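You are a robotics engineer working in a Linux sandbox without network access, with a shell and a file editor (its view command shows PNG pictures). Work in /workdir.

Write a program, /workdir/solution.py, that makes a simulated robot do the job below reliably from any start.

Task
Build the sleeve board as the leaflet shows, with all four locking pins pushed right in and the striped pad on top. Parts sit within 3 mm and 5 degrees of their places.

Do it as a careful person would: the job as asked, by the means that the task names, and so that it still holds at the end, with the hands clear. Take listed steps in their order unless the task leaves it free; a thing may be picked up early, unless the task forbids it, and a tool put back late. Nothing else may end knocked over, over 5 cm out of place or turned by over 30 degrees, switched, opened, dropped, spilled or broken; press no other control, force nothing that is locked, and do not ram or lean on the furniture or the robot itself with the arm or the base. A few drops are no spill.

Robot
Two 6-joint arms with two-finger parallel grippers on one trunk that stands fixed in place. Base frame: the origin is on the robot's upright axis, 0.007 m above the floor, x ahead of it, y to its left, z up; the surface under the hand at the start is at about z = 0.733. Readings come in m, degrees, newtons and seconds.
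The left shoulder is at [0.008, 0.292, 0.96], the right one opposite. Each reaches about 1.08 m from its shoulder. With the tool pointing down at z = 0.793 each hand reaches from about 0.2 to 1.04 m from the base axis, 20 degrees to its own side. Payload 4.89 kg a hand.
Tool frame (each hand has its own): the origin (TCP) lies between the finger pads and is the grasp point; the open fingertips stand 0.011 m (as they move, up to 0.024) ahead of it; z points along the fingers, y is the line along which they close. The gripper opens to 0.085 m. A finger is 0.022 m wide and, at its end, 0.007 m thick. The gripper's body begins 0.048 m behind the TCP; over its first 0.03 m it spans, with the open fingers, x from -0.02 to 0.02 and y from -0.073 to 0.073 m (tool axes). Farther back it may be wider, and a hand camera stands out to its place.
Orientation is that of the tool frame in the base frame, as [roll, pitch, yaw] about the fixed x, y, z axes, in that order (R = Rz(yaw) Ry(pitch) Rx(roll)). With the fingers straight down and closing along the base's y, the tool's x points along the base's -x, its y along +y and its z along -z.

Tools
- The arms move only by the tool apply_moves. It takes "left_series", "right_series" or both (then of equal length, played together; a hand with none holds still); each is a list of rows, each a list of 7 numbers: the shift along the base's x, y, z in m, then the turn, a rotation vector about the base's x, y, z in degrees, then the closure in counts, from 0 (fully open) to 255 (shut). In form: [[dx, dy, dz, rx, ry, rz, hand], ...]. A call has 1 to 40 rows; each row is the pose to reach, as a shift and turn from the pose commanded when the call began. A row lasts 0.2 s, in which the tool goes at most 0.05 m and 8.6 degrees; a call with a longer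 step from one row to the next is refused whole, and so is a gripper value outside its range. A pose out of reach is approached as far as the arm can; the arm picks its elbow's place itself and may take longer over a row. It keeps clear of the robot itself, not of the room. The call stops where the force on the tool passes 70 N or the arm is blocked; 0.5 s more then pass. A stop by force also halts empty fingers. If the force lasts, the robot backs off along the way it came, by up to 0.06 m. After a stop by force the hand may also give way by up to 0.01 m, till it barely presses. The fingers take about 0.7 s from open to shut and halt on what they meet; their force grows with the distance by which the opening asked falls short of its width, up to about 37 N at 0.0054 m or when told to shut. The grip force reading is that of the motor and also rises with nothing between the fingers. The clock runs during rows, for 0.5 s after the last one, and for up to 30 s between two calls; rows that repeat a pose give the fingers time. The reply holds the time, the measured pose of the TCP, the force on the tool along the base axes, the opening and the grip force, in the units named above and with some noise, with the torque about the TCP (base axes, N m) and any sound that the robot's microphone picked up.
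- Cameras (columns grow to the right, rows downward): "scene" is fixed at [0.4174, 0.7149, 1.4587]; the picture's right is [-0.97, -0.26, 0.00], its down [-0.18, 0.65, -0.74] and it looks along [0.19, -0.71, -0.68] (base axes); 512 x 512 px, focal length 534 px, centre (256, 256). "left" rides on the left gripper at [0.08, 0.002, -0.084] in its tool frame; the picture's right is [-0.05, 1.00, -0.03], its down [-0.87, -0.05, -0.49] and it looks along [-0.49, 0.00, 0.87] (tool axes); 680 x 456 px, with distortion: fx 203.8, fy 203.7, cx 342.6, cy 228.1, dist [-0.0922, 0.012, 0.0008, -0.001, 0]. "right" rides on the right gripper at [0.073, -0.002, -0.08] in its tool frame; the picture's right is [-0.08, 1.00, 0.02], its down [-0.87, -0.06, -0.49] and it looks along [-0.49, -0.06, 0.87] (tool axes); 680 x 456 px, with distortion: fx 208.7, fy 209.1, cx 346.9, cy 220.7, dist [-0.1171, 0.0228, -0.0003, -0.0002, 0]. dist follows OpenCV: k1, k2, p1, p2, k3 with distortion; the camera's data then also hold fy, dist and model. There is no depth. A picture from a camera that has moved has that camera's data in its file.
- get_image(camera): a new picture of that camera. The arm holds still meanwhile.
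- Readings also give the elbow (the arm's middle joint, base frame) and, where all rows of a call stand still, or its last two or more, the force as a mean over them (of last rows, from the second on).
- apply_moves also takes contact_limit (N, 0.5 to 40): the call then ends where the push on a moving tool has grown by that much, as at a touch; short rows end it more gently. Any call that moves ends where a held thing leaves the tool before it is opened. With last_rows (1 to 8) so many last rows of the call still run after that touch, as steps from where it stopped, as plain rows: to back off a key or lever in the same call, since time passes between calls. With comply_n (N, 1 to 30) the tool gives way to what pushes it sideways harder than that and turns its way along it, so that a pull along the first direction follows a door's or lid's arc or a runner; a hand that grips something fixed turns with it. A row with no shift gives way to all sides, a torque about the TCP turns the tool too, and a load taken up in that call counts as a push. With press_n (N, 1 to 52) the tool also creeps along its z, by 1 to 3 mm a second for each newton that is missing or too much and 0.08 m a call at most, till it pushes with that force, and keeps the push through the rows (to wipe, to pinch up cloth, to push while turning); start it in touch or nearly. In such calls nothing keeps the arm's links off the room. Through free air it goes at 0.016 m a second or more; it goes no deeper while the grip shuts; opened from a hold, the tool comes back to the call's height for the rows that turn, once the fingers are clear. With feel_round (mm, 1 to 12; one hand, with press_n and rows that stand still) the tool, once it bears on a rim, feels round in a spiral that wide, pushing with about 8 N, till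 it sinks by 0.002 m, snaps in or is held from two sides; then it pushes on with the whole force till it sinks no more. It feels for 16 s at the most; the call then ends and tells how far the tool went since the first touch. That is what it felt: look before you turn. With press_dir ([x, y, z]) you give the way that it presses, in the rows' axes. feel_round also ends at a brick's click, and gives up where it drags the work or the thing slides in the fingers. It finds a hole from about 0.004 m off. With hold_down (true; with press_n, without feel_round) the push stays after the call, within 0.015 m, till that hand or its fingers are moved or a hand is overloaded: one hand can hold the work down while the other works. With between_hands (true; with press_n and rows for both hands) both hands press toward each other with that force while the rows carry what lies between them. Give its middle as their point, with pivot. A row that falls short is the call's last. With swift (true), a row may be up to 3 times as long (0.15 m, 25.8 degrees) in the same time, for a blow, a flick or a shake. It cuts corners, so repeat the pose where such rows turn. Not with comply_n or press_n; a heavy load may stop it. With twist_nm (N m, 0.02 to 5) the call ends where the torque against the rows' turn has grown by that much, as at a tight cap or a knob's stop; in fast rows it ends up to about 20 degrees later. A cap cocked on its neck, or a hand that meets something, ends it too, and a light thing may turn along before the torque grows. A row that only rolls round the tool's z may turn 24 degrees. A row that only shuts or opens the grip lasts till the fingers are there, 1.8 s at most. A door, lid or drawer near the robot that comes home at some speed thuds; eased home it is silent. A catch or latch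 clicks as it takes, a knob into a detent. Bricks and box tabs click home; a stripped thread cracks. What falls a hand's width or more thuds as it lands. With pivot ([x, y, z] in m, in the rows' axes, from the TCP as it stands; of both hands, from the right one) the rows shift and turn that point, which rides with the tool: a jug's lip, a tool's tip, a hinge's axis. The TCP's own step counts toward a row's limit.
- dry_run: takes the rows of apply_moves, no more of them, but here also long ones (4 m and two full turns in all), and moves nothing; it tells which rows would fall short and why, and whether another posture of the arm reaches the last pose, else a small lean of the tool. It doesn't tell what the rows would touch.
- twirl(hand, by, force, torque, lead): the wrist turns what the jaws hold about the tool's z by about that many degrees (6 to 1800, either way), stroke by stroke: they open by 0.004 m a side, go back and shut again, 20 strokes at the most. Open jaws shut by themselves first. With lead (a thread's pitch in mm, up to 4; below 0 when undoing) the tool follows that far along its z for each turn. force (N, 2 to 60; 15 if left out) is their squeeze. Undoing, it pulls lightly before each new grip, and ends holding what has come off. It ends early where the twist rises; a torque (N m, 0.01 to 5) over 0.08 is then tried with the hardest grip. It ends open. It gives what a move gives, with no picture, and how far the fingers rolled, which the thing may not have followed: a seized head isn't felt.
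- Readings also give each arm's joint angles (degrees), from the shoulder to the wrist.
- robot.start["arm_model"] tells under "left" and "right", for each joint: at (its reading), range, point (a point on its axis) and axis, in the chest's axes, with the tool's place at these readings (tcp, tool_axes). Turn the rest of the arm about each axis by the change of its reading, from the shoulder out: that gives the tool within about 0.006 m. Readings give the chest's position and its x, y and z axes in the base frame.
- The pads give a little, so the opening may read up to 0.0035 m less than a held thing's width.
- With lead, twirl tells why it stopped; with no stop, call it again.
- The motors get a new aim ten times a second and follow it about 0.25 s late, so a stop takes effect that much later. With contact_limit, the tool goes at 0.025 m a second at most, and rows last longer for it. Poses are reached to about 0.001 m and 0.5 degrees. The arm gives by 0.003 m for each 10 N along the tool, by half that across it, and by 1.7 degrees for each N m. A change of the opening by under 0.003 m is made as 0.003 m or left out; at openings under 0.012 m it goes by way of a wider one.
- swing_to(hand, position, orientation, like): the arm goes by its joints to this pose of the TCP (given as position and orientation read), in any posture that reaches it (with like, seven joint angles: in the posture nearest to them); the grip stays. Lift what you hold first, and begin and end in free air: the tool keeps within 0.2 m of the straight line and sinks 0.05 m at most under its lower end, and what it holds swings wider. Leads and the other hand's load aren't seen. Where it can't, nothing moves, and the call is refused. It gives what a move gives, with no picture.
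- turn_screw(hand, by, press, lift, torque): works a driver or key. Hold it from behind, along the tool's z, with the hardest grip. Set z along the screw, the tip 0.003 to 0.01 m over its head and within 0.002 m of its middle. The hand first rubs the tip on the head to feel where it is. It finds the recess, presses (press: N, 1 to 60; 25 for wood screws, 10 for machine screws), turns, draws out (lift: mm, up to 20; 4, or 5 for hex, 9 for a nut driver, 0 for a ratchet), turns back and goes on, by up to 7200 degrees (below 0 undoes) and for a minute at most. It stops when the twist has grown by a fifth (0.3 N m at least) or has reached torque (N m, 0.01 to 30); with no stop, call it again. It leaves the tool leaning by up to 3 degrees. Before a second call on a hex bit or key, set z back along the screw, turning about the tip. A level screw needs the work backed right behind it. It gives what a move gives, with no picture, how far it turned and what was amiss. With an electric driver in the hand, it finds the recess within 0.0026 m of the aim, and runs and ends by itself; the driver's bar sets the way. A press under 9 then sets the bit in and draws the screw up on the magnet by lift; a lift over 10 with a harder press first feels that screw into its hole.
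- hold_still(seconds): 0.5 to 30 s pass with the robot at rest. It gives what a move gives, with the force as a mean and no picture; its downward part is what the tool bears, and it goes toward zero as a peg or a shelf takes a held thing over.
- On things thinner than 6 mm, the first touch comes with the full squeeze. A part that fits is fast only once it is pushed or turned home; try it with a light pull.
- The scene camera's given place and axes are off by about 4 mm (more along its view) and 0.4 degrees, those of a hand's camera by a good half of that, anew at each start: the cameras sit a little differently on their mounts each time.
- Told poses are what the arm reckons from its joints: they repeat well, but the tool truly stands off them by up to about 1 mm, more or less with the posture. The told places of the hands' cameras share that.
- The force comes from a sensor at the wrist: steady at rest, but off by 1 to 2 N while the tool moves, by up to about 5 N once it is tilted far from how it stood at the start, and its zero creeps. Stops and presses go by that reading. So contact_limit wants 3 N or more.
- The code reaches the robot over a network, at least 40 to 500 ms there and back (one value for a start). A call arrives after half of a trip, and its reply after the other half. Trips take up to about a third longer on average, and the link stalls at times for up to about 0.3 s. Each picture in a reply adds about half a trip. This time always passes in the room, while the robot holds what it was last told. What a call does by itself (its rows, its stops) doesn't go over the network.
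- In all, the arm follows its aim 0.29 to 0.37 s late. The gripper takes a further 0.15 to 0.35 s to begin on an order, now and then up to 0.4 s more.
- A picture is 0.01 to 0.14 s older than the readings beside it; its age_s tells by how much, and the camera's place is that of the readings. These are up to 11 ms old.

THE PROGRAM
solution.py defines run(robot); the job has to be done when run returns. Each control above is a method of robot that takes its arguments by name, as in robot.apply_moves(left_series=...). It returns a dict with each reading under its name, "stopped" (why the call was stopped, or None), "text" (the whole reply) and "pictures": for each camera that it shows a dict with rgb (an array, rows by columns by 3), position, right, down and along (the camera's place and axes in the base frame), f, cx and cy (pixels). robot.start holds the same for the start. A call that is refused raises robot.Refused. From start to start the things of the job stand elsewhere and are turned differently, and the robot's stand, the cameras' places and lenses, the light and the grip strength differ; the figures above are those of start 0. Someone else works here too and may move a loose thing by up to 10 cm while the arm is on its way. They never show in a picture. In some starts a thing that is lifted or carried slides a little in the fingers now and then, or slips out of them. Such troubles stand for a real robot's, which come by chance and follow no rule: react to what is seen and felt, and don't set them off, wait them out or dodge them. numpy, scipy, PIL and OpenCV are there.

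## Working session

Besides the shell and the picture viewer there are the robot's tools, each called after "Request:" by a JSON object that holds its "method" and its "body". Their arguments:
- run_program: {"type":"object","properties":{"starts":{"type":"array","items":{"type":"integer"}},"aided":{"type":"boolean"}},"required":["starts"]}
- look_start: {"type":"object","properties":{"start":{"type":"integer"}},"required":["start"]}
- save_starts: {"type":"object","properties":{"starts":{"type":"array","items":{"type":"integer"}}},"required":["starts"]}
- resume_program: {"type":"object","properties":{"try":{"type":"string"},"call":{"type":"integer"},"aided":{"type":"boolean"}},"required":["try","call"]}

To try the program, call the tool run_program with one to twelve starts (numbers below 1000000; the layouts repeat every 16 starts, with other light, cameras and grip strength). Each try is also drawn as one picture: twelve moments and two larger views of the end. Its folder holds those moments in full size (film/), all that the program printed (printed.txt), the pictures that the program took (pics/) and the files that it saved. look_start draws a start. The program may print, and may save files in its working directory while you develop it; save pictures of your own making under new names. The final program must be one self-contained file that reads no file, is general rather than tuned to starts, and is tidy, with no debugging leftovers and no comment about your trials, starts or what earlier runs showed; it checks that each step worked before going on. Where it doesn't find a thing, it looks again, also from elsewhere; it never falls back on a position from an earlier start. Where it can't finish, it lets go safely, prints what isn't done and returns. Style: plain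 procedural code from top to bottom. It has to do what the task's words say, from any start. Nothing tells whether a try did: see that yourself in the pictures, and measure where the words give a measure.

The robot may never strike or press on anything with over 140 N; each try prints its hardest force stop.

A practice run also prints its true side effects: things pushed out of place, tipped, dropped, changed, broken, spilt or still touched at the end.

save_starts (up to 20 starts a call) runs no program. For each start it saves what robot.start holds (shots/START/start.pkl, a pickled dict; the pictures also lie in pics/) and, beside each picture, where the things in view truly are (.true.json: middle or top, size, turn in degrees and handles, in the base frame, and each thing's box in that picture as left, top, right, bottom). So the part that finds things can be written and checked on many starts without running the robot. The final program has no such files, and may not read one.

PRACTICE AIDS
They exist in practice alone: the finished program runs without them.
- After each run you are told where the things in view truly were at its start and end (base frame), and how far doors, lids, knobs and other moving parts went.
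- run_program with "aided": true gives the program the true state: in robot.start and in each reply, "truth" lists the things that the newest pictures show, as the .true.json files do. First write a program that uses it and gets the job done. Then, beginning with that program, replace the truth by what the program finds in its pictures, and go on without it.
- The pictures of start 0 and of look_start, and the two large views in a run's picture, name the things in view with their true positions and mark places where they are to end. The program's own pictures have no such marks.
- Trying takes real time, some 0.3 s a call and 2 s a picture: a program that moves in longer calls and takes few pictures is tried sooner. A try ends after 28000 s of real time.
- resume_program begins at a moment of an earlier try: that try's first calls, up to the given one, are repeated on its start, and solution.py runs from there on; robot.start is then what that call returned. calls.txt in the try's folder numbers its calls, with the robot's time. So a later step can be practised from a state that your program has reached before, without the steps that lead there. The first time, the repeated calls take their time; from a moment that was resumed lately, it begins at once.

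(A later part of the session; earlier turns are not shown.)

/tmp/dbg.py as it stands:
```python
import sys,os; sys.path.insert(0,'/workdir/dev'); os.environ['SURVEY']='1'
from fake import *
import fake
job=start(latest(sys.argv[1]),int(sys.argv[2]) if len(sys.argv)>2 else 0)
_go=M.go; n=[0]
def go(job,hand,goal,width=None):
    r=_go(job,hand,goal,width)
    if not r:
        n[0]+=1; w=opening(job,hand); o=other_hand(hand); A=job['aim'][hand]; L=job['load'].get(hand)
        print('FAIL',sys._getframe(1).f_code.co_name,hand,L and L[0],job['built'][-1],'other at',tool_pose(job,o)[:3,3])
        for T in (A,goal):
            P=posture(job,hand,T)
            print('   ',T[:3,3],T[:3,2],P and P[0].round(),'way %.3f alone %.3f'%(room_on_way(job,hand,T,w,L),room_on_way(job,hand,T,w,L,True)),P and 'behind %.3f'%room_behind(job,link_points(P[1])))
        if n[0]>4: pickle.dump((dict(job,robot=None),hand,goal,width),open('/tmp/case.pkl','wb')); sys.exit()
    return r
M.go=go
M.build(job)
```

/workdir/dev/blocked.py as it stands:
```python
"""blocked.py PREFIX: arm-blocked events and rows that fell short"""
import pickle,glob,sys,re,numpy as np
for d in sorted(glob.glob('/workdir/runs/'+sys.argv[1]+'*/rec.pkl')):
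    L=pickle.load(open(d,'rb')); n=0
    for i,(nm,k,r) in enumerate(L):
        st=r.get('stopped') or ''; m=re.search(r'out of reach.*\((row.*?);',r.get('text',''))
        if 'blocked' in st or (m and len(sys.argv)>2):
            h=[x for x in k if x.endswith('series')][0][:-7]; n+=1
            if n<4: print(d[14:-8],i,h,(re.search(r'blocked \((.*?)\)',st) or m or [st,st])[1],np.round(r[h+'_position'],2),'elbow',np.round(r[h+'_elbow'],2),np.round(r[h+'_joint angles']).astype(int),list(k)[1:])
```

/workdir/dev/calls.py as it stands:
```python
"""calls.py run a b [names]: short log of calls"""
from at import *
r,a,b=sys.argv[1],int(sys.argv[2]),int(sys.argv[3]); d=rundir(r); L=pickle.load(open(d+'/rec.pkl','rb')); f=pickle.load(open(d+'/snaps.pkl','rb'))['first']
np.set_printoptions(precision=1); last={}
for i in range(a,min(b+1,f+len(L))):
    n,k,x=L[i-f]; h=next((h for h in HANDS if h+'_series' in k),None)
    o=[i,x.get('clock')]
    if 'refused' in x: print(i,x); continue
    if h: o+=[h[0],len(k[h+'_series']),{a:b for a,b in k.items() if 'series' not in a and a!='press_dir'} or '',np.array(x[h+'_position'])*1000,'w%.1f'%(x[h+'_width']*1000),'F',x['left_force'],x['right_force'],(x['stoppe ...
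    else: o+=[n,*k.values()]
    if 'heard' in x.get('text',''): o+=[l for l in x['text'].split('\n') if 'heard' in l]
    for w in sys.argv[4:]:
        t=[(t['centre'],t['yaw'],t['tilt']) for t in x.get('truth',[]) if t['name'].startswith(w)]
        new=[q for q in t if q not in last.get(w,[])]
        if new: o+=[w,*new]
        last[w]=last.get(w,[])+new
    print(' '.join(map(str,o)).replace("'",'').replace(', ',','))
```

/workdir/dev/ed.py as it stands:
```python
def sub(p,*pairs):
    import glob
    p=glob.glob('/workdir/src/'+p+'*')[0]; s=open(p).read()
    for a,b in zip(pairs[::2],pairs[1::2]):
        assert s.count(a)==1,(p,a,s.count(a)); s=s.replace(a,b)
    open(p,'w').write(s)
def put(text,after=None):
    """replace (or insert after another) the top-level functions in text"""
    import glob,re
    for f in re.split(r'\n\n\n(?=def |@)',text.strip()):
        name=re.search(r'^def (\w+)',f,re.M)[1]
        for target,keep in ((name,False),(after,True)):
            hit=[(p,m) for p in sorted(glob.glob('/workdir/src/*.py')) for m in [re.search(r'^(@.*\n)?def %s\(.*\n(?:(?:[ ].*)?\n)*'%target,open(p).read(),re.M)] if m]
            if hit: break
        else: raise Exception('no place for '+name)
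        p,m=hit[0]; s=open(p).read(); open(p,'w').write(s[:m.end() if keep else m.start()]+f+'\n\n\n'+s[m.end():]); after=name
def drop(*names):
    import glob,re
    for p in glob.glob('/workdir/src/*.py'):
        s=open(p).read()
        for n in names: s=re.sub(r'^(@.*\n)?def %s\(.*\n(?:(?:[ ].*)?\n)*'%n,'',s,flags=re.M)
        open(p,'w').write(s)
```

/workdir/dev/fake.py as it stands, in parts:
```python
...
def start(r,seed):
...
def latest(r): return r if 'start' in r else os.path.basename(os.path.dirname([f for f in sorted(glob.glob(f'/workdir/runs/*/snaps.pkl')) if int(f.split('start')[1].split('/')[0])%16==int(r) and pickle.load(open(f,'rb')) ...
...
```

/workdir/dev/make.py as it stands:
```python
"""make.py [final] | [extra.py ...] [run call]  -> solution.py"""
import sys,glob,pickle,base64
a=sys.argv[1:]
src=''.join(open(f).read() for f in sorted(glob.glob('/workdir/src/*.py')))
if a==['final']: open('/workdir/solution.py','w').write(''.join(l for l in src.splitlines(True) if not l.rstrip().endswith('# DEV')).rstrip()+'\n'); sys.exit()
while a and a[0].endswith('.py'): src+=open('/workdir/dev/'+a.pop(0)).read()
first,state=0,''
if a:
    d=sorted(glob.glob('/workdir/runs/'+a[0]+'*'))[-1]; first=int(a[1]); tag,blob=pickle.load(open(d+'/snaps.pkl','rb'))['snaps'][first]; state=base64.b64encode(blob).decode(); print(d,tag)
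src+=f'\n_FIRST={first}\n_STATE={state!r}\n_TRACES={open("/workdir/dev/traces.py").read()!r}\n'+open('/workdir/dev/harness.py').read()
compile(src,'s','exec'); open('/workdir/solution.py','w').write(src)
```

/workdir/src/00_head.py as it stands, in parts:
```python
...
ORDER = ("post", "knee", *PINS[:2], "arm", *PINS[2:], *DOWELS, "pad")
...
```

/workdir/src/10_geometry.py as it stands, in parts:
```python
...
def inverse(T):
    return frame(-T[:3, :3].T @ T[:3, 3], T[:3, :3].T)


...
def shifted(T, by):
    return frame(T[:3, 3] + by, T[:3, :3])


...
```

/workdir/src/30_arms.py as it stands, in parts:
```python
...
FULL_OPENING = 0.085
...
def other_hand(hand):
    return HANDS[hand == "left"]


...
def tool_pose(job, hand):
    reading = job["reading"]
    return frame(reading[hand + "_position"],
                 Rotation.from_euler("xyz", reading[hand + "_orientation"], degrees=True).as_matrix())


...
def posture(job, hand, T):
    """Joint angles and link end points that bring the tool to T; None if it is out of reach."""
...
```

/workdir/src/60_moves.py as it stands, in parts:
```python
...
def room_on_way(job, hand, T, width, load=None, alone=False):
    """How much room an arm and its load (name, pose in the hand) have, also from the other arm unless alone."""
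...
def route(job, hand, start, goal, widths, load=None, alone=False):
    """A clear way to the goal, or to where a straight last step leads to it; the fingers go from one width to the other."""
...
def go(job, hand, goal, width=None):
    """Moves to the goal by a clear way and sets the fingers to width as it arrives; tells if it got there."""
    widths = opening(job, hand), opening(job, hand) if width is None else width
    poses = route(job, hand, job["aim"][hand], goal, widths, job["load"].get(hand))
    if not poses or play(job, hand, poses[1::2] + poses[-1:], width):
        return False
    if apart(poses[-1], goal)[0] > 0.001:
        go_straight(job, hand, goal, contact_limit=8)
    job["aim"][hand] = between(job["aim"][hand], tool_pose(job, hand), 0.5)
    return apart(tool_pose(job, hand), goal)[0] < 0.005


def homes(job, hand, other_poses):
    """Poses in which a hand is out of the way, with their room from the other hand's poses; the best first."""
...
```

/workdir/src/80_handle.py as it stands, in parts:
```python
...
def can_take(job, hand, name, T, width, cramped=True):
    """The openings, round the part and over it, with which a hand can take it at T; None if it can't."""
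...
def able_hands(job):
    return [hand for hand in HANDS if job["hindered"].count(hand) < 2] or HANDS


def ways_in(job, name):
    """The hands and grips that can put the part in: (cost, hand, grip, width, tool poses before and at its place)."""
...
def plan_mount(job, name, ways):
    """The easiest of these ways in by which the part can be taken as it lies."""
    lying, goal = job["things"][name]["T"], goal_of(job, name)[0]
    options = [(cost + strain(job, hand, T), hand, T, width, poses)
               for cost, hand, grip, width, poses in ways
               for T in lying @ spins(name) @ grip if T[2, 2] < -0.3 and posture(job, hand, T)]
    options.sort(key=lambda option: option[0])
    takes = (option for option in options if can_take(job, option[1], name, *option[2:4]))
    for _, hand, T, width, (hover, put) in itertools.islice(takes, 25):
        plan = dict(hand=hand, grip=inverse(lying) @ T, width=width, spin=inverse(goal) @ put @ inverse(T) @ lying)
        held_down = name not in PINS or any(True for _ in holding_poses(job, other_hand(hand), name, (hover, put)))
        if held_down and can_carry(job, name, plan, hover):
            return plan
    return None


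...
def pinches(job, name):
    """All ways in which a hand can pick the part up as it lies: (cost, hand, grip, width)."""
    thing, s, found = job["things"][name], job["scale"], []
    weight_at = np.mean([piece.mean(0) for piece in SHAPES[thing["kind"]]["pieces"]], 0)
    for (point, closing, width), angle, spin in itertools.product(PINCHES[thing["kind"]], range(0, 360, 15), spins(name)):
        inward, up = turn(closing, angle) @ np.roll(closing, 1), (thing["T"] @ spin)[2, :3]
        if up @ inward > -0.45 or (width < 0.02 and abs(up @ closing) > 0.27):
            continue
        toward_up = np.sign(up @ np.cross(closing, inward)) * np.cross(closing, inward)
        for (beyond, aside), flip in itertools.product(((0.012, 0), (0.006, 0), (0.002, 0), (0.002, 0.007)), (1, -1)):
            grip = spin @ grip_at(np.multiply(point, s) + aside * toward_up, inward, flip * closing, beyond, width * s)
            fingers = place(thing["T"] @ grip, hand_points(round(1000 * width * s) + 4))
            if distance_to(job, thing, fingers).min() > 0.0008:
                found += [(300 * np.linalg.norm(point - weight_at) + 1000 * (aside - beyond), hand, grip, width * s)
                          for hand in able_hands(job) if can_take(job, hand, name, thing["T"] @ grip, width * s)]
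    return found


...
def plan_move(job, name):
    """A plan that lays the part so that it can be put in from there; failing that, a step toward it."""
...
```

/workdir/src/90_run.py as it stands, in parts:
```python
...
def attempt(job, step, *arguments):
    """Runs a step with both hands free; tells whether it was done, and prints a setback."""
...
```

```bash
cd /workdir/dev && export OPENBLAS_NUM_THREADS=1; (SEEDS="[1,2]" python3 fake.py 4 2 3 6 14 1 5 10 0 7 8 9 11 12 13 15 > /tmp/f1.txt 2>&1 &) ; sed -n 1,60p ../runs/032_start149/trace.txt | cut -c1-200; python3 calls.py 032_start149 52 82 "knee post" | cut -c1-220
```

```text
43 0.7378 0.9552 {'left': array([ 1.3, -1.3,  0. , -2.2, -2. ,  2.9]), 'right': array([ 1.4, -0.6, -0.9,  0.2, -0. ,  2.8])} missing set()
43 >> mount post
43   plan left [-0. -0. -1.]
45    refit post 1 [np.float64(0.79), np.float64(0.73)] [-0.1  0.3 -0. ] [0.  0.  0.4]
48    width 0.03057 0.0304 [0.3 0.7 1.2]
53    held post 2 [83.3 80.1 73.1] [-0.5 -0.1  0.4] [ 0.1 -0.1  0.3]
53    refit base 2 [np.float64(0.97)] [-0.1  0.1 -0. ] [-0. -0.  0.]
54    at [-0.2  0.4 23. ] F [ 0.3  0.6 -0.6] ['contact_limit'] 
55    at [0.2 0.1 0.3] F [0.3 0.4 0.8] ['contact_limit'] the force on the tool changed by as much
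57    mount post -> None
57 >> secure post
59    refit base 2 [np.float64(0.9)] [-0.  0.  0.] [ 0.  0. -0.]
59    out post [77.5  0.2 67.8  0.2]
59    secure post -> None
59 >> mount knee
59   move knee left [ 0.  -0.9 -0.5] [594.4 309.1 799.5]
62    refit knee 1 [np.float64(0.12), np.float64(0.11)] [-0.3 -0.   1. ] [-0.   0.2  0. ]
62 SETBACK knee isn't where it was
62 >> mount knee
68    refit base 3 [np.float64(0.94)] [-0.1 -0.4 -0. ] [ 0. -0.  0.]
68    found knee 3 [607.  315.2 753. ] [-0.  57.3  0. ]
68   move knee left [ 0.  -0.9 -0.5] [620.  308.3 799.5]
70    refit knee 1 [np.float64(0.89)] [-0.  -0.   0.2] [-0.   0.1  0. ]
73    width 0.03821 0.0545 [ 2.4 -1.3  0.3]
75 SETBACK the fingers missed knee
75 >> mount knee
81    refit base 3 [np.float64(0.94)] [0.1 0.2 0. ] [ 0. -0. -0.]
81    found pad 3 [611.2  43.  747.3] [ 0.   0.  57.3]
81    refreshed pad [ 2.5 -1.3  0. ] [ 0.  -0.   0.5]
81    found knee 3 [607.  315.2 753. ] [ 0.  57.3  0. ]
81   move knee left [ 0.  -0.9  0.5] [314.4 429.1 799.5]
83    refit knee 1 [np.float64(0.89)] [ 0.1 -0.   0.1] [0.  0.1 0. ]
86    width 0.03821 0.0384 [-1.1  0.7  0. ]
91    held knee 2 [89.9 86.7 79.8] [-0.4  0.5 -0.2] [-0.  -0.5  0.1]
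95    mount knee -> None
95 >> mount knee
95   plan left [0. 0. 1.]
98    refit knee 1 [np.float64(0.87)] [ 0.5 -0.9 -0.1] [0.1 0.  0.2]
101    width 0.03057 0.0304 [-0.3 -0.4  0.6]
107    held knee 2 [84.3 81.6 74.2] [ 0.2 -0.3  0.2] [ 0.3 -0.   0.1]
107    refit base 2 [np.float64(0.91)] [-0.6  0.3 -0. ] [ 0. -0. -0.]
108    at [-0.2 -0.5 22.7] F [ 0.  -0.2 -0.8] ['contact_limit'] 
109    at [ 0.3  0.3 -0.3] F [ 0.5 -0.4  1.3] ['contact_limit'] the force on the tool changed by as much
111    mount knee -> None
111 >> secure knee
113    refit base 2 [np.float64(0.89)] [-0.4  0.2  0. ] [-0.  -0.   0.1]
113    out knee [84.7  0.1 74.7  0.1]
113    secure knee -> None
113 >> mount pin 1
113   plan right [ 1.  -0.   0.3]
115    refit pin 1 1 [np.float64(0.84), np.float64(0.79)] [ 0.  -0.2  0.8] [-0.8 -0.   0. ]
118    width 0.01528 0.0152 [-0.2 -0.2  0.2]
124    held pin 1 2 [81.2 75.8 71.3 68.8 76.4] [-0.1  0.  -0.5] [-0.1  0.1  0. ]
124    refit base 2 [np.float64(0.91)] [0.8 0.5 0. ] [ 0.  0. -0.]
128    bear left [-6.3 -4.3 49.8] -0.7153 30
128    at [  0.1 -62.    0.4] F [ 0.9  0.3 -0.4] ['press_n', 'press_dir', 'hold_down'] 
129    at [-0.1  0.9  0.4] F [-0.8  1.1 -1.4] ['contact_limit'] the force on the tool changed by as much
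133    mount pin 1 -> None
133 >> secure pin 1
135    refit base 2 [np.float64(0.89)] [-0.8  0.6 -0. ] [ 0.   0.  -0.3]
52 None get_image right knee post ([0.584,0.325,0.753],58.0,90)
53 None get_image left
54 146.0 l 3 {contact_limit: 8} [412.3 199.3 858.4] w30.4 F [0.6,-0.3,-0.6] [0.3,-0.5,0.1] 
55 149.7 l 17 {contact_limit: 9} [412.  198.9 835.7] w30.4 F [0.4,-0.3,0.8] [0.5,-0.2,-0.2] stopped in row 16 (lef
56 151.1 l 1  [412.  198.9 835.7] w44.8 F [0.3,-0.1,0.8] [0.1,-0.6,0.0] 
57 152.7 l 4  [411.9 199.1 881. ] w44.8 F [0.4,0.0,-0.3] [0.2,-0.4,-0.1] 
58 None get_image left
59 None get_image right
60 161.2 r 15  [ 360.5 -419.8 1037.4] w85.3 F [0.5,0.1,-0.2] [-0.1,-0.3,-1.2] 
61 165.5 l 17  [639.5 250.  809.9] w78.8 F [1.7,-0.9,1.3] [0.3,-0.3,-0.9]  knee post ([0.613,0.317,0.753],58.0,90)
62 None get_image left
63 169.4 l 13  [584.4 357.  929.4] w85.3 F [0.5,0.0,-0.1] [0.6,0.0,-1.5] 
64 None get_image left
65 173.6 l 15  [544.7 323.7 929.2] w85.3 F [-0.5,0.6,-0.4] [0.2,0.7,-1.1] 
66 None get_image left
67 177.8 l 15  [583.8 291.2 929.3] w85.3 F [-0.3,-0.6,-0.1] [0.6,0.3,-1.2] 
68 None get_image left
69 210.1 l 20  [667.8 242.3 806.4] w54.5 F [0.8,-1.4,0.9] [0.3,0.0,-0.5] 
70 None get_image left
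71 211.9 l 3  [661.4 246.4 793.1] w54.5 F [2.0,-1.0,0.9] [0.5,-0.1,-0.3] 
72 214.4 l 4 {contact_limit: 8} [649.6 253.9 770.4] w54.5 F [3.0,-1.0,1.3] [0.3,-0.2,-0.2] stopped in row 4 (left
73 215.8 l 3  [650.  253.4 770.9] w54.5 F [2.4,-1.3,0.3] [0.3,-0.1,-0.5] 
74 217.4 l 1  [650.1 253.6 771. ] w68.4 F [2.9,-0.8,0.6] [0.2,0.2,-0.2] 
75 219.0 l 4  [668.9 242.4 810.4] w68.4 F [1.4,-0.6,0.1] [0.3,-0.3,-0.5] 
76 222.5 l 13  [613.3 347.5 929.3] w85.3 F [0.2,-0.6,-0.1] [0.3,0.4,-0.3] 
77 None get_image left
78 226.7 l 15  [574.  315.  929.6] w85.3 F [-0.3,0.3,-0.3] [0.3,0.1,-0.6] 
79 None get_image left
80 230.8 l 15  [612.5 282.4 929. ] w85.3 F [-0.5,0.1,0.2] [-0.2,0.1,-0.3] 
81 None get_image left
82 265.7 l 20  [522.6 331.6 806.7] w78.4 F [-0.9,0.0,-0.1] [0.5,0.3,-0.5] 
```

```bash
cd /workdir/dev && export OPENBLAS_NUM_THREADS=1 && python3 - <<'E'
from ed import *
sub('80','''    takes = (option for option in options if can_take(job, option[1], name, *option[2:4]))
''','''    takes = (option for cramped in (False, True)[:1 + (name in job["lost"])] for option in options
             if can_take(job, option[1], name, *option[2:4], cramped))
''','''                found += [(300 * np.linalg.norm(point - weight_at) + 1000 * (aside - beyond), hand, grip, width * s)
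                          for hand in able_hands(job) if can_take(job, hand, name, thing["T"] @ grip, width * s)]
''','''                cost = 300 * np.linalg.norm(point - weight_at) + 1000 * (aside - beyond)
                for hand in able_hands(job):
                    openings = can_take(job, hand, name, thing["T"] @ grip, width * s)
                    if openings:
                        cramped = openings[1] < min(width * s + 0.02, FULL_OPENING)
                        found.append((cost + 12 * cramped, hand, grip, width * s))
''')
E
sleep 500; cat /tmp/f1.txt
```

```text
148 1 OK 30s y-0.61 b0.016 MOVE pd:l45
148 2 OK 21s y-0.60 b0.018 noside dowel 1; MOVE pd:l45
66 1 OK 25s y-0.60 b0.015 MOVE ke:l45; noside knee; noside dowel 1; pd:l35
66 2 OK 21s y-0.60 b0.016 MOVE ke:l45; noside knee; noside dowel 1; pd:l35
131 1 OK 57s y-0.63 b0.016 MOVE ke:l30
131 2 OK 43s y-0.63 b0.013 MOVE ke:l30
2006 1 OK 25s y-0.61 b0.019 MOVE ke:l30
2006 2 OK 42s y-0.61 b0.017 MOVE ke:l30
110 1 OK 42s y-0.62 b0.008 MOVE ke:l30; noside dowel 1
110 2 OK 35s y-0.62 b0.009 MOVE ke:l30; noside dowel 1
145 1 OK 20s y-0.57 b0.016 MOVE ke:l45
145 2 OK 32s y-0.58 b0.016 MOVE ke:l30; noside knee; no hand can take arm
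149 1 OK 88s y-0.58 b0.016 no hand can take knee x2; MOVE ke:l30; the left hand couldn't bear on the work x4
```

```bash
cd /workdir/dev && export OPENBLAS_NUM_THREADS=1 && SHIFT="(.21,.58)" SEEDS="[3]" timeout 570 python3 fake.py 0 1 2 3 4 5 6 7 8 9 10 11 12 13 14 15 | cut -c1-200; echo; tail -n +12 /tmp/f1.txt | cut -c1-200
```

```text
144 3 OK 37s y-0.67 b0.018 (base [ 0.77 -0.04]); noside dowel 2; no hand can take pad x2; MOVE pd:r30
145 3 OK 25s y-0.56 b0.016 (base [0.56 0.06]); MOVE ke:l45
66 3 OK 34s y-0.58 b0.017 (base [ 0.49 -0.03]); MOVE ke:l45
131 3 OK 41s y-0.61 b0.016 (base [ 0.63 -0.  ]); MOVE ke:l30
148 3 OK 25s y-0.62 b0.018 (base [0.65 0.02]); noside dowel 1
149 3 OK 31s y-0.61 b0.016 (base [0.64 0.09]); MOVE ke:l30; MOVE ke:r45
2006 3 OK 24s y-0.59 b0.017 (base [ 0.68 -0.01]); MOVE ke:l45; noside knee; noside dowel 1
55 3 OK 24s y-0.57 b0.007 (base [0.51 0.04])
120 3 OK 56s y-0.58 b0.006 (base [0.44 0.1 ]); MOVE am:l0
57 3 OK 30s y-0.65 b0.015 (base [ 0.72 -0.04]); noside dowel 1
42 3 OK 36s y-0.58 b0.023 (base [0.68 0.02]); noside dowel 1
1003 3 OK 58s y-0.61 b0.016 (base [ 0.41 -0.09])
60 3 OK 49s y-0.58 b0.015 (base [ 0.43 -0.07])
109 3 OK 29s y-0.57 b0.016 (base [0.56 0.07])
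110 3 OK 30s y-0.62 b0.013 (base [ 0.68 -0.02]); MOVE ke:l45; noside dowel 1

145 2 OK 32s y-0.58 b0.016 MOVE ke:l30; noside knee; no hand can take arm
149 1 OK 88s y-0.58 b0.016 no hand can take knee x2; MOVE ke:l30; the left hand couldn't bear on the work x4
149 2 OK 95s y-0.58 b0.018 no hand can take knee x2; MOVE ke:l30; the left hand couldn't bear on the work x2
42 1 OK 43s y-0.62 b0.015 
42 2 OK 41s y-0.62 b0.019 
144 1 OK 24s y-0.64 b0.020 noside dowel 2
144 2 OK 29s y-0.64 b0.018 noside dowel 2
55 1 OK 43s y-0.56 b0.019 
55 2 OK 22s y-0.57 b0.015 
120 1 OK 51s y-0.60 b0.016 MOVE am:l0
120 2 OK 53s y-0.60 b0.020 MOVE am:l0
57 1 OK 33s y-0.65 b0.015 
57 2 OK 33s y-0.65 b0.018 
1003 1 OK 32s y-0.60 b0.017 
1003 2 OK 34s y-0.60 b0.016 
60 1 OK 30s y-0.61 b0.018 noside dowel 2
```

```bash
cd /workdir/dev && export OPENBLAS_NUM_THREADS=1 && sed -i "s/; os.environ\['SURVEY'\]='1'//" /tmp/dbg.py && cp /tmp/dbg.py nogo.py && python3 nogo.py 5 1; cat fake3.py | head -30
```

```text
FAIL bear_on left None arm other at [0.3  0.22 0.88]
    [0.43 0.14 0.98] [-0.54  0.45 -0.71] [ 25.  24.  85.  65. 100. 170.] way 0.036 alone 0.079 behind 0.315
    [0.42 0.13 0.93] [-0.68 -0.18 -0.71] [12. 20. 99. 78. 71. 20.] way 0.024 alone 0.039 behind 0.306
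FAIL bear_on left None arm other at [0.3  0.22 0.88]
    [0.43 0.14 0.98] [-0.54  0.45 -0.71] [ 25.  24.  85.  65. 100. 170.] way 0.036 alone 0.079 behind 0.315
    [0.42 0.12 0.93] [-0.71  0.   -0.71] [16. 24. 94. 74. 78. 12.] way 0.021 alone 0.039 behind 0.323
FAIL bear_on left None arm other at [0.3  0.22 0.88]
    [0.43 0.14 0.98] [-0.54  0.45 -0.71] [ 25.  24.  85.  65. 100. 170.] way 0.036 alone 0.079 behind 0.315
    [0.42 0.13 0.93] [-0.68 -0.18 -0.71] [  12.   20.   99.   78.   71. -160.] way 0.039 alone 0.039 behind 0.306
FAIL bear_on left None arm other at [0.3  0.22 0.88]
    [0.43 0.14 0.98] [-0.54  0.45 -0.71] [ 25.  24.  85.  65. 100. 170.] way 0.036 alone 0.079 behind 0.315
    [0.42 0.12 0.93] [-0.71  0.   -0.71] [  16.   24.   94.   74.   78. -168.] way 0.039 alone 0.039 behind 0.323
FAIL bear_on left None arm other at [0.3  0.22 0.88]
    [0.43 0.14 0.98] [-0.54  0.45 -0.71] [ 25.  24.  85.  65. 100. 170.] way 0.036 alone 0.079 behind 0.315
    [0.42 0.22 0.93] [-0.68 -0.18 -0.71] [   3.   17.  104.   77.   78. -167.] way 0.039 alone 0.039 behind 0.288
"""fake3.py layout:seed ... -> runs fake with DROP env, stores the job at the first real setback / failure in /tmp/f3_layout_seed.pkl"""
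from fake import *
import copy
if __name__=='__main__':
  for a in sys.argv[1:]:
    r,seed=a.split(':'); r=latest(r); notes.clear(); job=start(r,int(seed)); snaps=[]
    _mount=M.mount
    def mount(job,n):
        snaps.append((n,len(notes),copy.deepcopy({k:v for k,v in job.items() if k!='robot'}),dict(kept))); return _mount(job,n)
    M.mount=mount; M.build(job); M.mount=_mount
    pickle.dump((snaps,list(notes)),open('/tmp/f3_%s.pkl'%a.replace(':','_'),'wb')); print(a,len(job['secured']),notes,flush=True)
```

```bash
cd /workdir/dev && export OPENBLAS_NUM_THREADS=1 && python3 - <<'E'
from ed import *
sub('60','''    poses = route(job, hand, job["aim"][hand], goal, widths, job["load"].get(hand))
''','''    poses = route(job, hand, job["aim"][hand], goal, widths, job["load"].get(hand))
    if not poses and hand not in job["load"]:
        home = homes(job, hand, [tool_pose(job, other_hand(hand))])[0][1]
        onward = route(job, hand, home, goal, widths)
        poses = onward and route(job, hand, job["aim"][hand], home, widths)
        poses = poses and poses + onward
''')
E
cat > /tmp/d2.py <<'E'
import sys,os; sys.path.insert(0,'/workdir/dev')
from fake import *
job=start(latest(sys.argv[1]),int(sys.argv[2])); N=sys.argv[3]
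for n in ORDER[:ORDER.index(N)]:
    job.update(hindered=[],setbacks=0); any(M.attempt(job,M.add_part,n) for _ in range(10))
_cc=M.can_carry
def cc(job,name,plan,goal):
    r=_cc(job,name,plan,goal); h=plan['hand']; s=shifted(job['things'][name]['T']@plan['grip'],.03*Z); L=(name,inverse(plan['grip']))
    print('carry',bool(r),h,s[:3,3],posture(job,h,s)[0].round(),goal[:3,3],posture(job,h,goal)[0].round(),'home %.3f'%homes(job,other_hand(h),[s,goal])[0][0],['%.3f'%room_on_way(job,h,T,plan['width'],L,True) for T in (s,goal)]); return r
M.can_carry=cc
W=ways_in(job,N); print('ways',len(W),'pinches',len(pinches(job,N))); print('mount',bool(M.plan_mount(job,N,W))); print('move',bool(M.plan_move(job,N)))
E
python3 /tmp/d2.py 5 1 knee | head -30; python3 /tmp/d2.py 1 2 arm | head -30
```

```text
ways 68 pinches 0
mount False
move False
ways 76 pinches 0
mount False
move False
```

```bash
cd /workdir/dev && export OPENBLAS_NUM_THREADS=1 && SEEDS="[1]" python3 fake.py 5 && pkill -f fake.py; python3 make.py
```

```text
149 1 OK 31s y-0.58 b0.016 no hand can take knee x2; MOVE ke:l30
```

Request:
{"method": "run_program", "body": {"starts": [164,161,165,170], "aided": true}}

```text
start 164: the program ran to its end; ended at 879 s after 328 calls; force stops 0; side effects: none; picture: runs/037_start164/film.png
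truly, at the start (base frame, m): base board middle [0.751, 0.05, 0.749], turned -87.0 degrees; straight post middle [0.653, 0.352, 0.799], turned 9.0 degrees; knee post middle [0.946, 0.53, 0.793], turned 100.0 degrees; arm board middle [0.865, 0.078, 0.747], turned -92.0 degrees; locking pin middle [0.768, -0.201, 0.754], turned -127.0 degrees; locking pin middle [0.737, -0.241, 0.754], turned -127.0 degrees; locking pin middle [0.707, -0.28, 0.754], turned -127.0 degrees; locking pin middle [0.677, -0.32, 0.754], turned -127.0 degrees; dowel middle [0.863, -0.283, 0.75], turned 173.0 degrees; dowel middle [0.806, -0.434, 0.75], turned -40.0 degrees; striped pad middle [0.985, -0.051, 0.747], turned -79.0 degrees; pin rest middle [0.723, -0.261, 0.747], turned -127.0 degrees; post holder middle [0.766, 0.47, 0.75], turned -108.0 degrees
truly, at the end (base frame, m): base board middle [0.753, 0.05, 0.749], turned -88.0 degrees; straight post middle [0.748, 0.195, 0.803], turned -88.0 degrees; knee post middle [0.752, 0.074, 0.803], turned -89.0 degrees; arm board middle [0.752, 0.05, 0.855], turned -89.0 degrees; locking pin middle [0.722, 0.193, 0.751], turned -89.0 degrees; locking pin middle [0.725, 0.109, 0.75], turned -88.0 degrees; locking pin middle [0.743, 0.11, 0.854], turned -88.0 degrees; locking pin middle [0.739, 0.195, 0.854], turned -88.0 degrees; striped pad middle [0.752, 0.051, 0.875], turned -88.0 degrees
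dowel 1 slipped out of the fingers
no hand can take pad
no hand can take pad
the sleeve board is built
real 978 s, cpu 200 s

start 161: the program ran to its end; ended at 756 s after 284 calls; force stops 0; side effects: none; picture: runs/037_start161/film.png
truly, at the start (base frame, m): base board middle [0.473, 0.058, 0.761], turned -106.0 degrees; straight post middle [0.452, 0.304, 0.809], turned -112.0 degrees; knee post middle [0.814, 0.333, 0.765], turned -107.0 degrees; arm board middle [0.682, 0.036, 0.759], turned -96.0 degrees; locking pin middle [0.412, -0.221, 0.766], turned -63.0 degrees; locking pin middle [0.433, -0.264, 0.766], turned -63.0 degrees; locking pin middle [0.455, -0.307, 0.766], turned -63.0 degrees; locking pin middle [0.477, -0.35, 0.766], turned -63.0 degrees; dowel middle [0.673, -0.302, 0.762], turned 60.0 degrees; dowel middle [0.618, -0.228, 0.762], turned 172.0 degrees; striped pad middle [0.614, 0.116, 0.759], turned -94.0 degrees; pin rest middle [0.445, -0.285, 0.759], turned -63.0 degrees; sleeve board leaflet middle [0.874, 0.004, 0.876], turned -99.0 degrees; tape measure middle [0.882, -0.463, 0.783], turned -131.0 degrees; post holder middle [0.581, 0.484, 0.762], turned -107.0 degrees
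truly, at the end (base frame, m): base board middle [0.476, 0.058, 0.761], turned -107.0 degrees; knee post middle [0.483, 0.08, 0.813], turned -107.0 degrees; arm board middle [0.476, 0.058, 0.864], turned -107.0 degrees; locking pin middle [0.47, 0.12, 0.762], turned -107.0 degrees; locking pin middle [0.509, 0.194, 0.864], turned -107.0 degrees; locking pin middle [0.486, 0.116, 0.863], turned -106.0 degrees; locking pin middle [0.493, 0.199, 0.763], turned -106.0 degrees; striped pad middle [0.476, 0.058, 0.883], turned -107.0 degrees; pin rest middle [0.446, -0.288, 0.759], turned -65.0 degrees; post holder middle [0.581, 0.484, 0.762], turned -107.0 degrees
the sleeve board is built
real 792 s, cpu 147 s

start 165: the program ran to its end; ended at 1709 s after 584 calls; force stops 0; side effects: none; picture: runs/037_start165/film.png
truly, at the start (base frame, m): base board middle [0.407, 0.06, 0.749], turned -92.0 degrees; straight post middle [0.335, 0.337, 0.797], turned 104.0 degrees; knee post middle [0.584, 0.325, 0.753], turned 58.0 degrees; arm board middle [0.528, 0.075, 0.748], turned -89.0 degrees; locking pin middle [0.49, -0.24, 0.754], turned -43.0 degrees; locking pin middle [0.525, -0.272, 0.754], turned -43.0 degrees; locking pin middle [0.56, -0.304, 0.754], turned -43.0 degrees; locking pin middle [0.595, -0.337, 0.754], turned -43.0 degrees; dowel middle [0.326, -0.224, 0.75], turned -9.0 degrees; dowel middle [0.297, 0.027, 0.75], turned 27.0 degrees; striped pad middle [0.616, 0.045, 0.748], turned -84.0 degrees; pin rest middle [0.543, -0.288, 0.748], turned -43.0 degrees; sleeve board leaflet middle [0.805, 0.114, 0.874], turned -88.0 degrees; post holder middle [0.481, 0.444, 0.75], turned -106.0 degrees
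truly, at the end (base frame, m): base board middle [0.411, 0.059, 0.749], turned -93.0 degrees; straight post middle [0.419, 0.198, 0.801], turned 86.0 degrees; knee post middle [0.412, 0.082, 0.801], turned -94.0 degrees; arm board middle [0.411, 0.06, 0.851], turned -94.0 degrees; locking pin middle [0.39, 0.118, 0.75], turned -93.0 degrees; locking pin middle [0.395, 0.199, 0.751], turned -93.0 degrees; locking pin middle [0.407, 0.117, 0.85], turned -93.0 degrees; locking pin middle [0.411, 0.199, 0.85], turned -93.0 degrees; dowel middle [0.417, 0.158, 0.86], turned 70.0 degrees; dowel middle [0.405, -0.036, 0.867], turned -19.0 degrees; striped pad middle [0.616, 0.045, 0.748], turned -84.0 degrees; post holder middle [0.481, 0.444, 0.75], turned -106.0 degrees; pin rest middle [0.545, -0.288, 0.748], turned -43.0 degrees
dowel 2 isn't in its place
dowel 2 isn't where it was
dowel 2 isn't where it was
dowel 2 isn't where it was
dowel 2 isn't where it was
dowel 2 isn't where it was
dowel 2 isn't where it was
dowel 2 isn't where it was
dowel 2 isn't where it was
no hand can take dowel 2
not done, or not seen to be home: dowel 2, pad
real 1572 s, cpu 513 s

start 170: the program ran to its end; ended at 963 s after 366 calls; force stops 0; side effects: none; picture: runs/037_start170/film.png
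truly, at the start (base frame, m): base board middle [0.397, 0.045, 0.761], turned -87.0 degrees; straight post middle [0.329, 0.41, 0.812], turned 118.0 degrees; knee post middle [0.62, 0.301, 0.807], turned -123.0 degrees; arm board middle [0.526, 0.044, 0.759], turned -90.0 degrees; locking pin middle [0.354, -0.209, 0.766], turned -84.0 degrees; locking pin middle [0.359, -0.26, 0.766], turned -84.0 degrees; locking pin middle [0.364, -0.311, 0.766], turned -84.0 degrees; locking pin middle [0.369, -0.362, 0.766], turned -84.0 degrees; dowel middle [0.461, -0.216, 0.762], turned 171.0 degrees; dowel middle [0.501, -0.263, 0.762], turned -70.0 degrees; striped pad middle [0.634, 0.018, 0.759], turned -96.0 degrees; post holder middle [0.516, 0.419, 0.762], turned -104.0 degrees; pin rest middle [0.363, -0.285, 0.759], turned -84.0 degrees; sleeve board leaflet middle [0.784, -0.093, 0.875], turned -92.0 degrees
truly, at the end (base frame, m): base board middle [0.396, 0.045, 0.761], turned -88.0 degrees; straight post middle [0.39, 0.194, 0.816], turned -88.0 degrees; knee post middle [0.395, 0.07, 0.816], turned -88.0 degrees; arm board middle [0.397, 0.045, 0.87], turned -88.0 degrees; locking pin middle [0.368, 0.105, 0.762], turned -88.0 degrees; locking pin middle [0.386, 0.106, 0.87], turned -88.0 degrees; locking pin middle [0.381, 0.194, 0.869], turned -87.0 degrees; locking pin middle [0.364, 0.192, 0.763], turned -87.0 degrees; striped pad middle [0.397, 0.046, 0.89], turned -88.0 degrees; post holder middle [0.516, 0.419, 0.762], turned -104.0 degrees; pin rest middle [0.363, -0.285, 0.759], turned -84.0 degrees
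the fingers missed pin 3
dowel 2 is nowhere to be seen
the sleeve board is built
real 1013 s, cpu 273 s
```

```bash
cd /workdir/dev && export OPENBLAS_NUM_THREADS=1; python3 blocked.py 037; grep -n -A45 ">> mount dowel 1" ../runs/037_start165/trace.txt | head -75 | cut -c1-170 | sed 's/np.float64//g'
```

```text
103:194 >> mount dowel 1
104-194   plan right [ 0. -0. -1.]
105-196    refit dowel 1 1 [(0.79), (0.78)] [ 0.5  0.4 -0. ] [ 0.  -0.   0.8]
106-199    width 0.01146 0.0113 [ 0.1  0.1 -0.5]
107-205    held dowel 1 2 [94.8 85.6 57.3] [ 0.1 -0.1  0.7] [-0.7 -1.2  0. ]
108-205    refit arm 2 [(0.94)] [0.4 0.1 0. ] [ 0.   0.  -0.1]
109-206    at [ 0.5  0.4 16.5] F [-0.8 -0.3  0.6] ['contact_limit'] 
110-209    at [ 1.6 -1.1 -1.5] F [-2.9  0.9  4.1] [] 
111-211    mount dowel 1 -> None
112-211 >> secure dowel 1
113-213    refit arm 2 [(0.93)] [ 1.4 -0.8  0. ] [-0.   0.   0.1]
114-213    out dowel 1 [67.1  0.9 83.2  4.1]
115-213    ERR dowel 1 [ 0.1 -0.1 -5. ] 70 1
116-218    refit arm 2 [(0.97)] [-0.2  0.   0. ] [-0.   0.   0.1]
117-218    refit arm 2 [(0.96)] [-0.  0.  0.] [ 0. -0.  0.]
118-218    out dowel 1 [47.7  0.5 83.2  4.3]
119-218    ERR dowel 1 [ 0.1  0.2 -5. ] 70 1
120-221    bear left [-3.6  1.8 49.7] -0.229 0
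121-223    secure dowel 1 -> None
122-223 >> mount dowel 2
123-223   plan right [ 0. -0. -1.]
124-225    refit dowel 2 1 [(0.87)] [ 0.2  0.  -0. ] [-0.  -0.  -0.1]
125-228    width 0.01146 0.0113 [0.8 0.8 1. ]
126-233    held dowel 2 2 [95.9 85.6 50.2] [-0.  -0.1 -0.1] [ 0.6 -0.8 -0. ]
127-233    refit arm 2 [(0.97)] [ 0.2 -0.2  0. ] [ 0.  -0.  -0.1]
128-234    at [-0.3  0.4 16.8] F [-0.5  1.4  0.4] ['contact_limit'] 
129-237    at [ 1.3 -0.8 -3.1] F [-1.6  1.4  1.9] [] 
130-239    mount dowel 2 -> None
131-239 >> secure dowel 2
132-241    refit arm 2 [(0.95)] [-0.7 -0.2 -0. ] [ 0.  -0.  -0.1]
133-241    out dowel 2 [44.3  1.8 79.7  6.2]
134-241    ERR dowel 2 [ 0.1 -0.  -7. ] -19 1
135-246    refit arm 2 [(0.96)] [-0.3 -0.   0. ] [-0.   0.   0.1]
136-246    refit arm 2 [(0.95)] [-0. -0.  0.] [ 0. -0. -0.]
137-246    out dowel 2 [48.5  1.5 48.3  9.5]
138-246    ERR dowel 2 [ 0.2  0.1 -7. ] -19 1
139-252    refit arm 3 [(0.97)] [ 0.2 -0.1  0. ] [ 0.  -0.  -0.2]
140-252    found dowel 2 3 [722.5 -93.6 743.6] [-57.3  -0.    0. ]
141-252    ERR dowel 2 [ 317.5  -57.6 -123.4] -19 1
142-252 SETBACK dowel 2 isn't in its place
143-252 >> mount dowel 2
144-252   move dowel 2 right [ 0.7 -0.  -0.7] [ 520.  -110.   750.2]
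145-252    ERR dowel 2 [ 317.5  -57.6 -123.4] -19 1
146-254    refit dowel 2 1 [(0.4), (0.35)] [-0.  -1.1 -1.1] [ 4.1  0.  -0. ]
147-254 SETBACK dowel 2 isn't where it was
148-254 >> mount dowel 2
```

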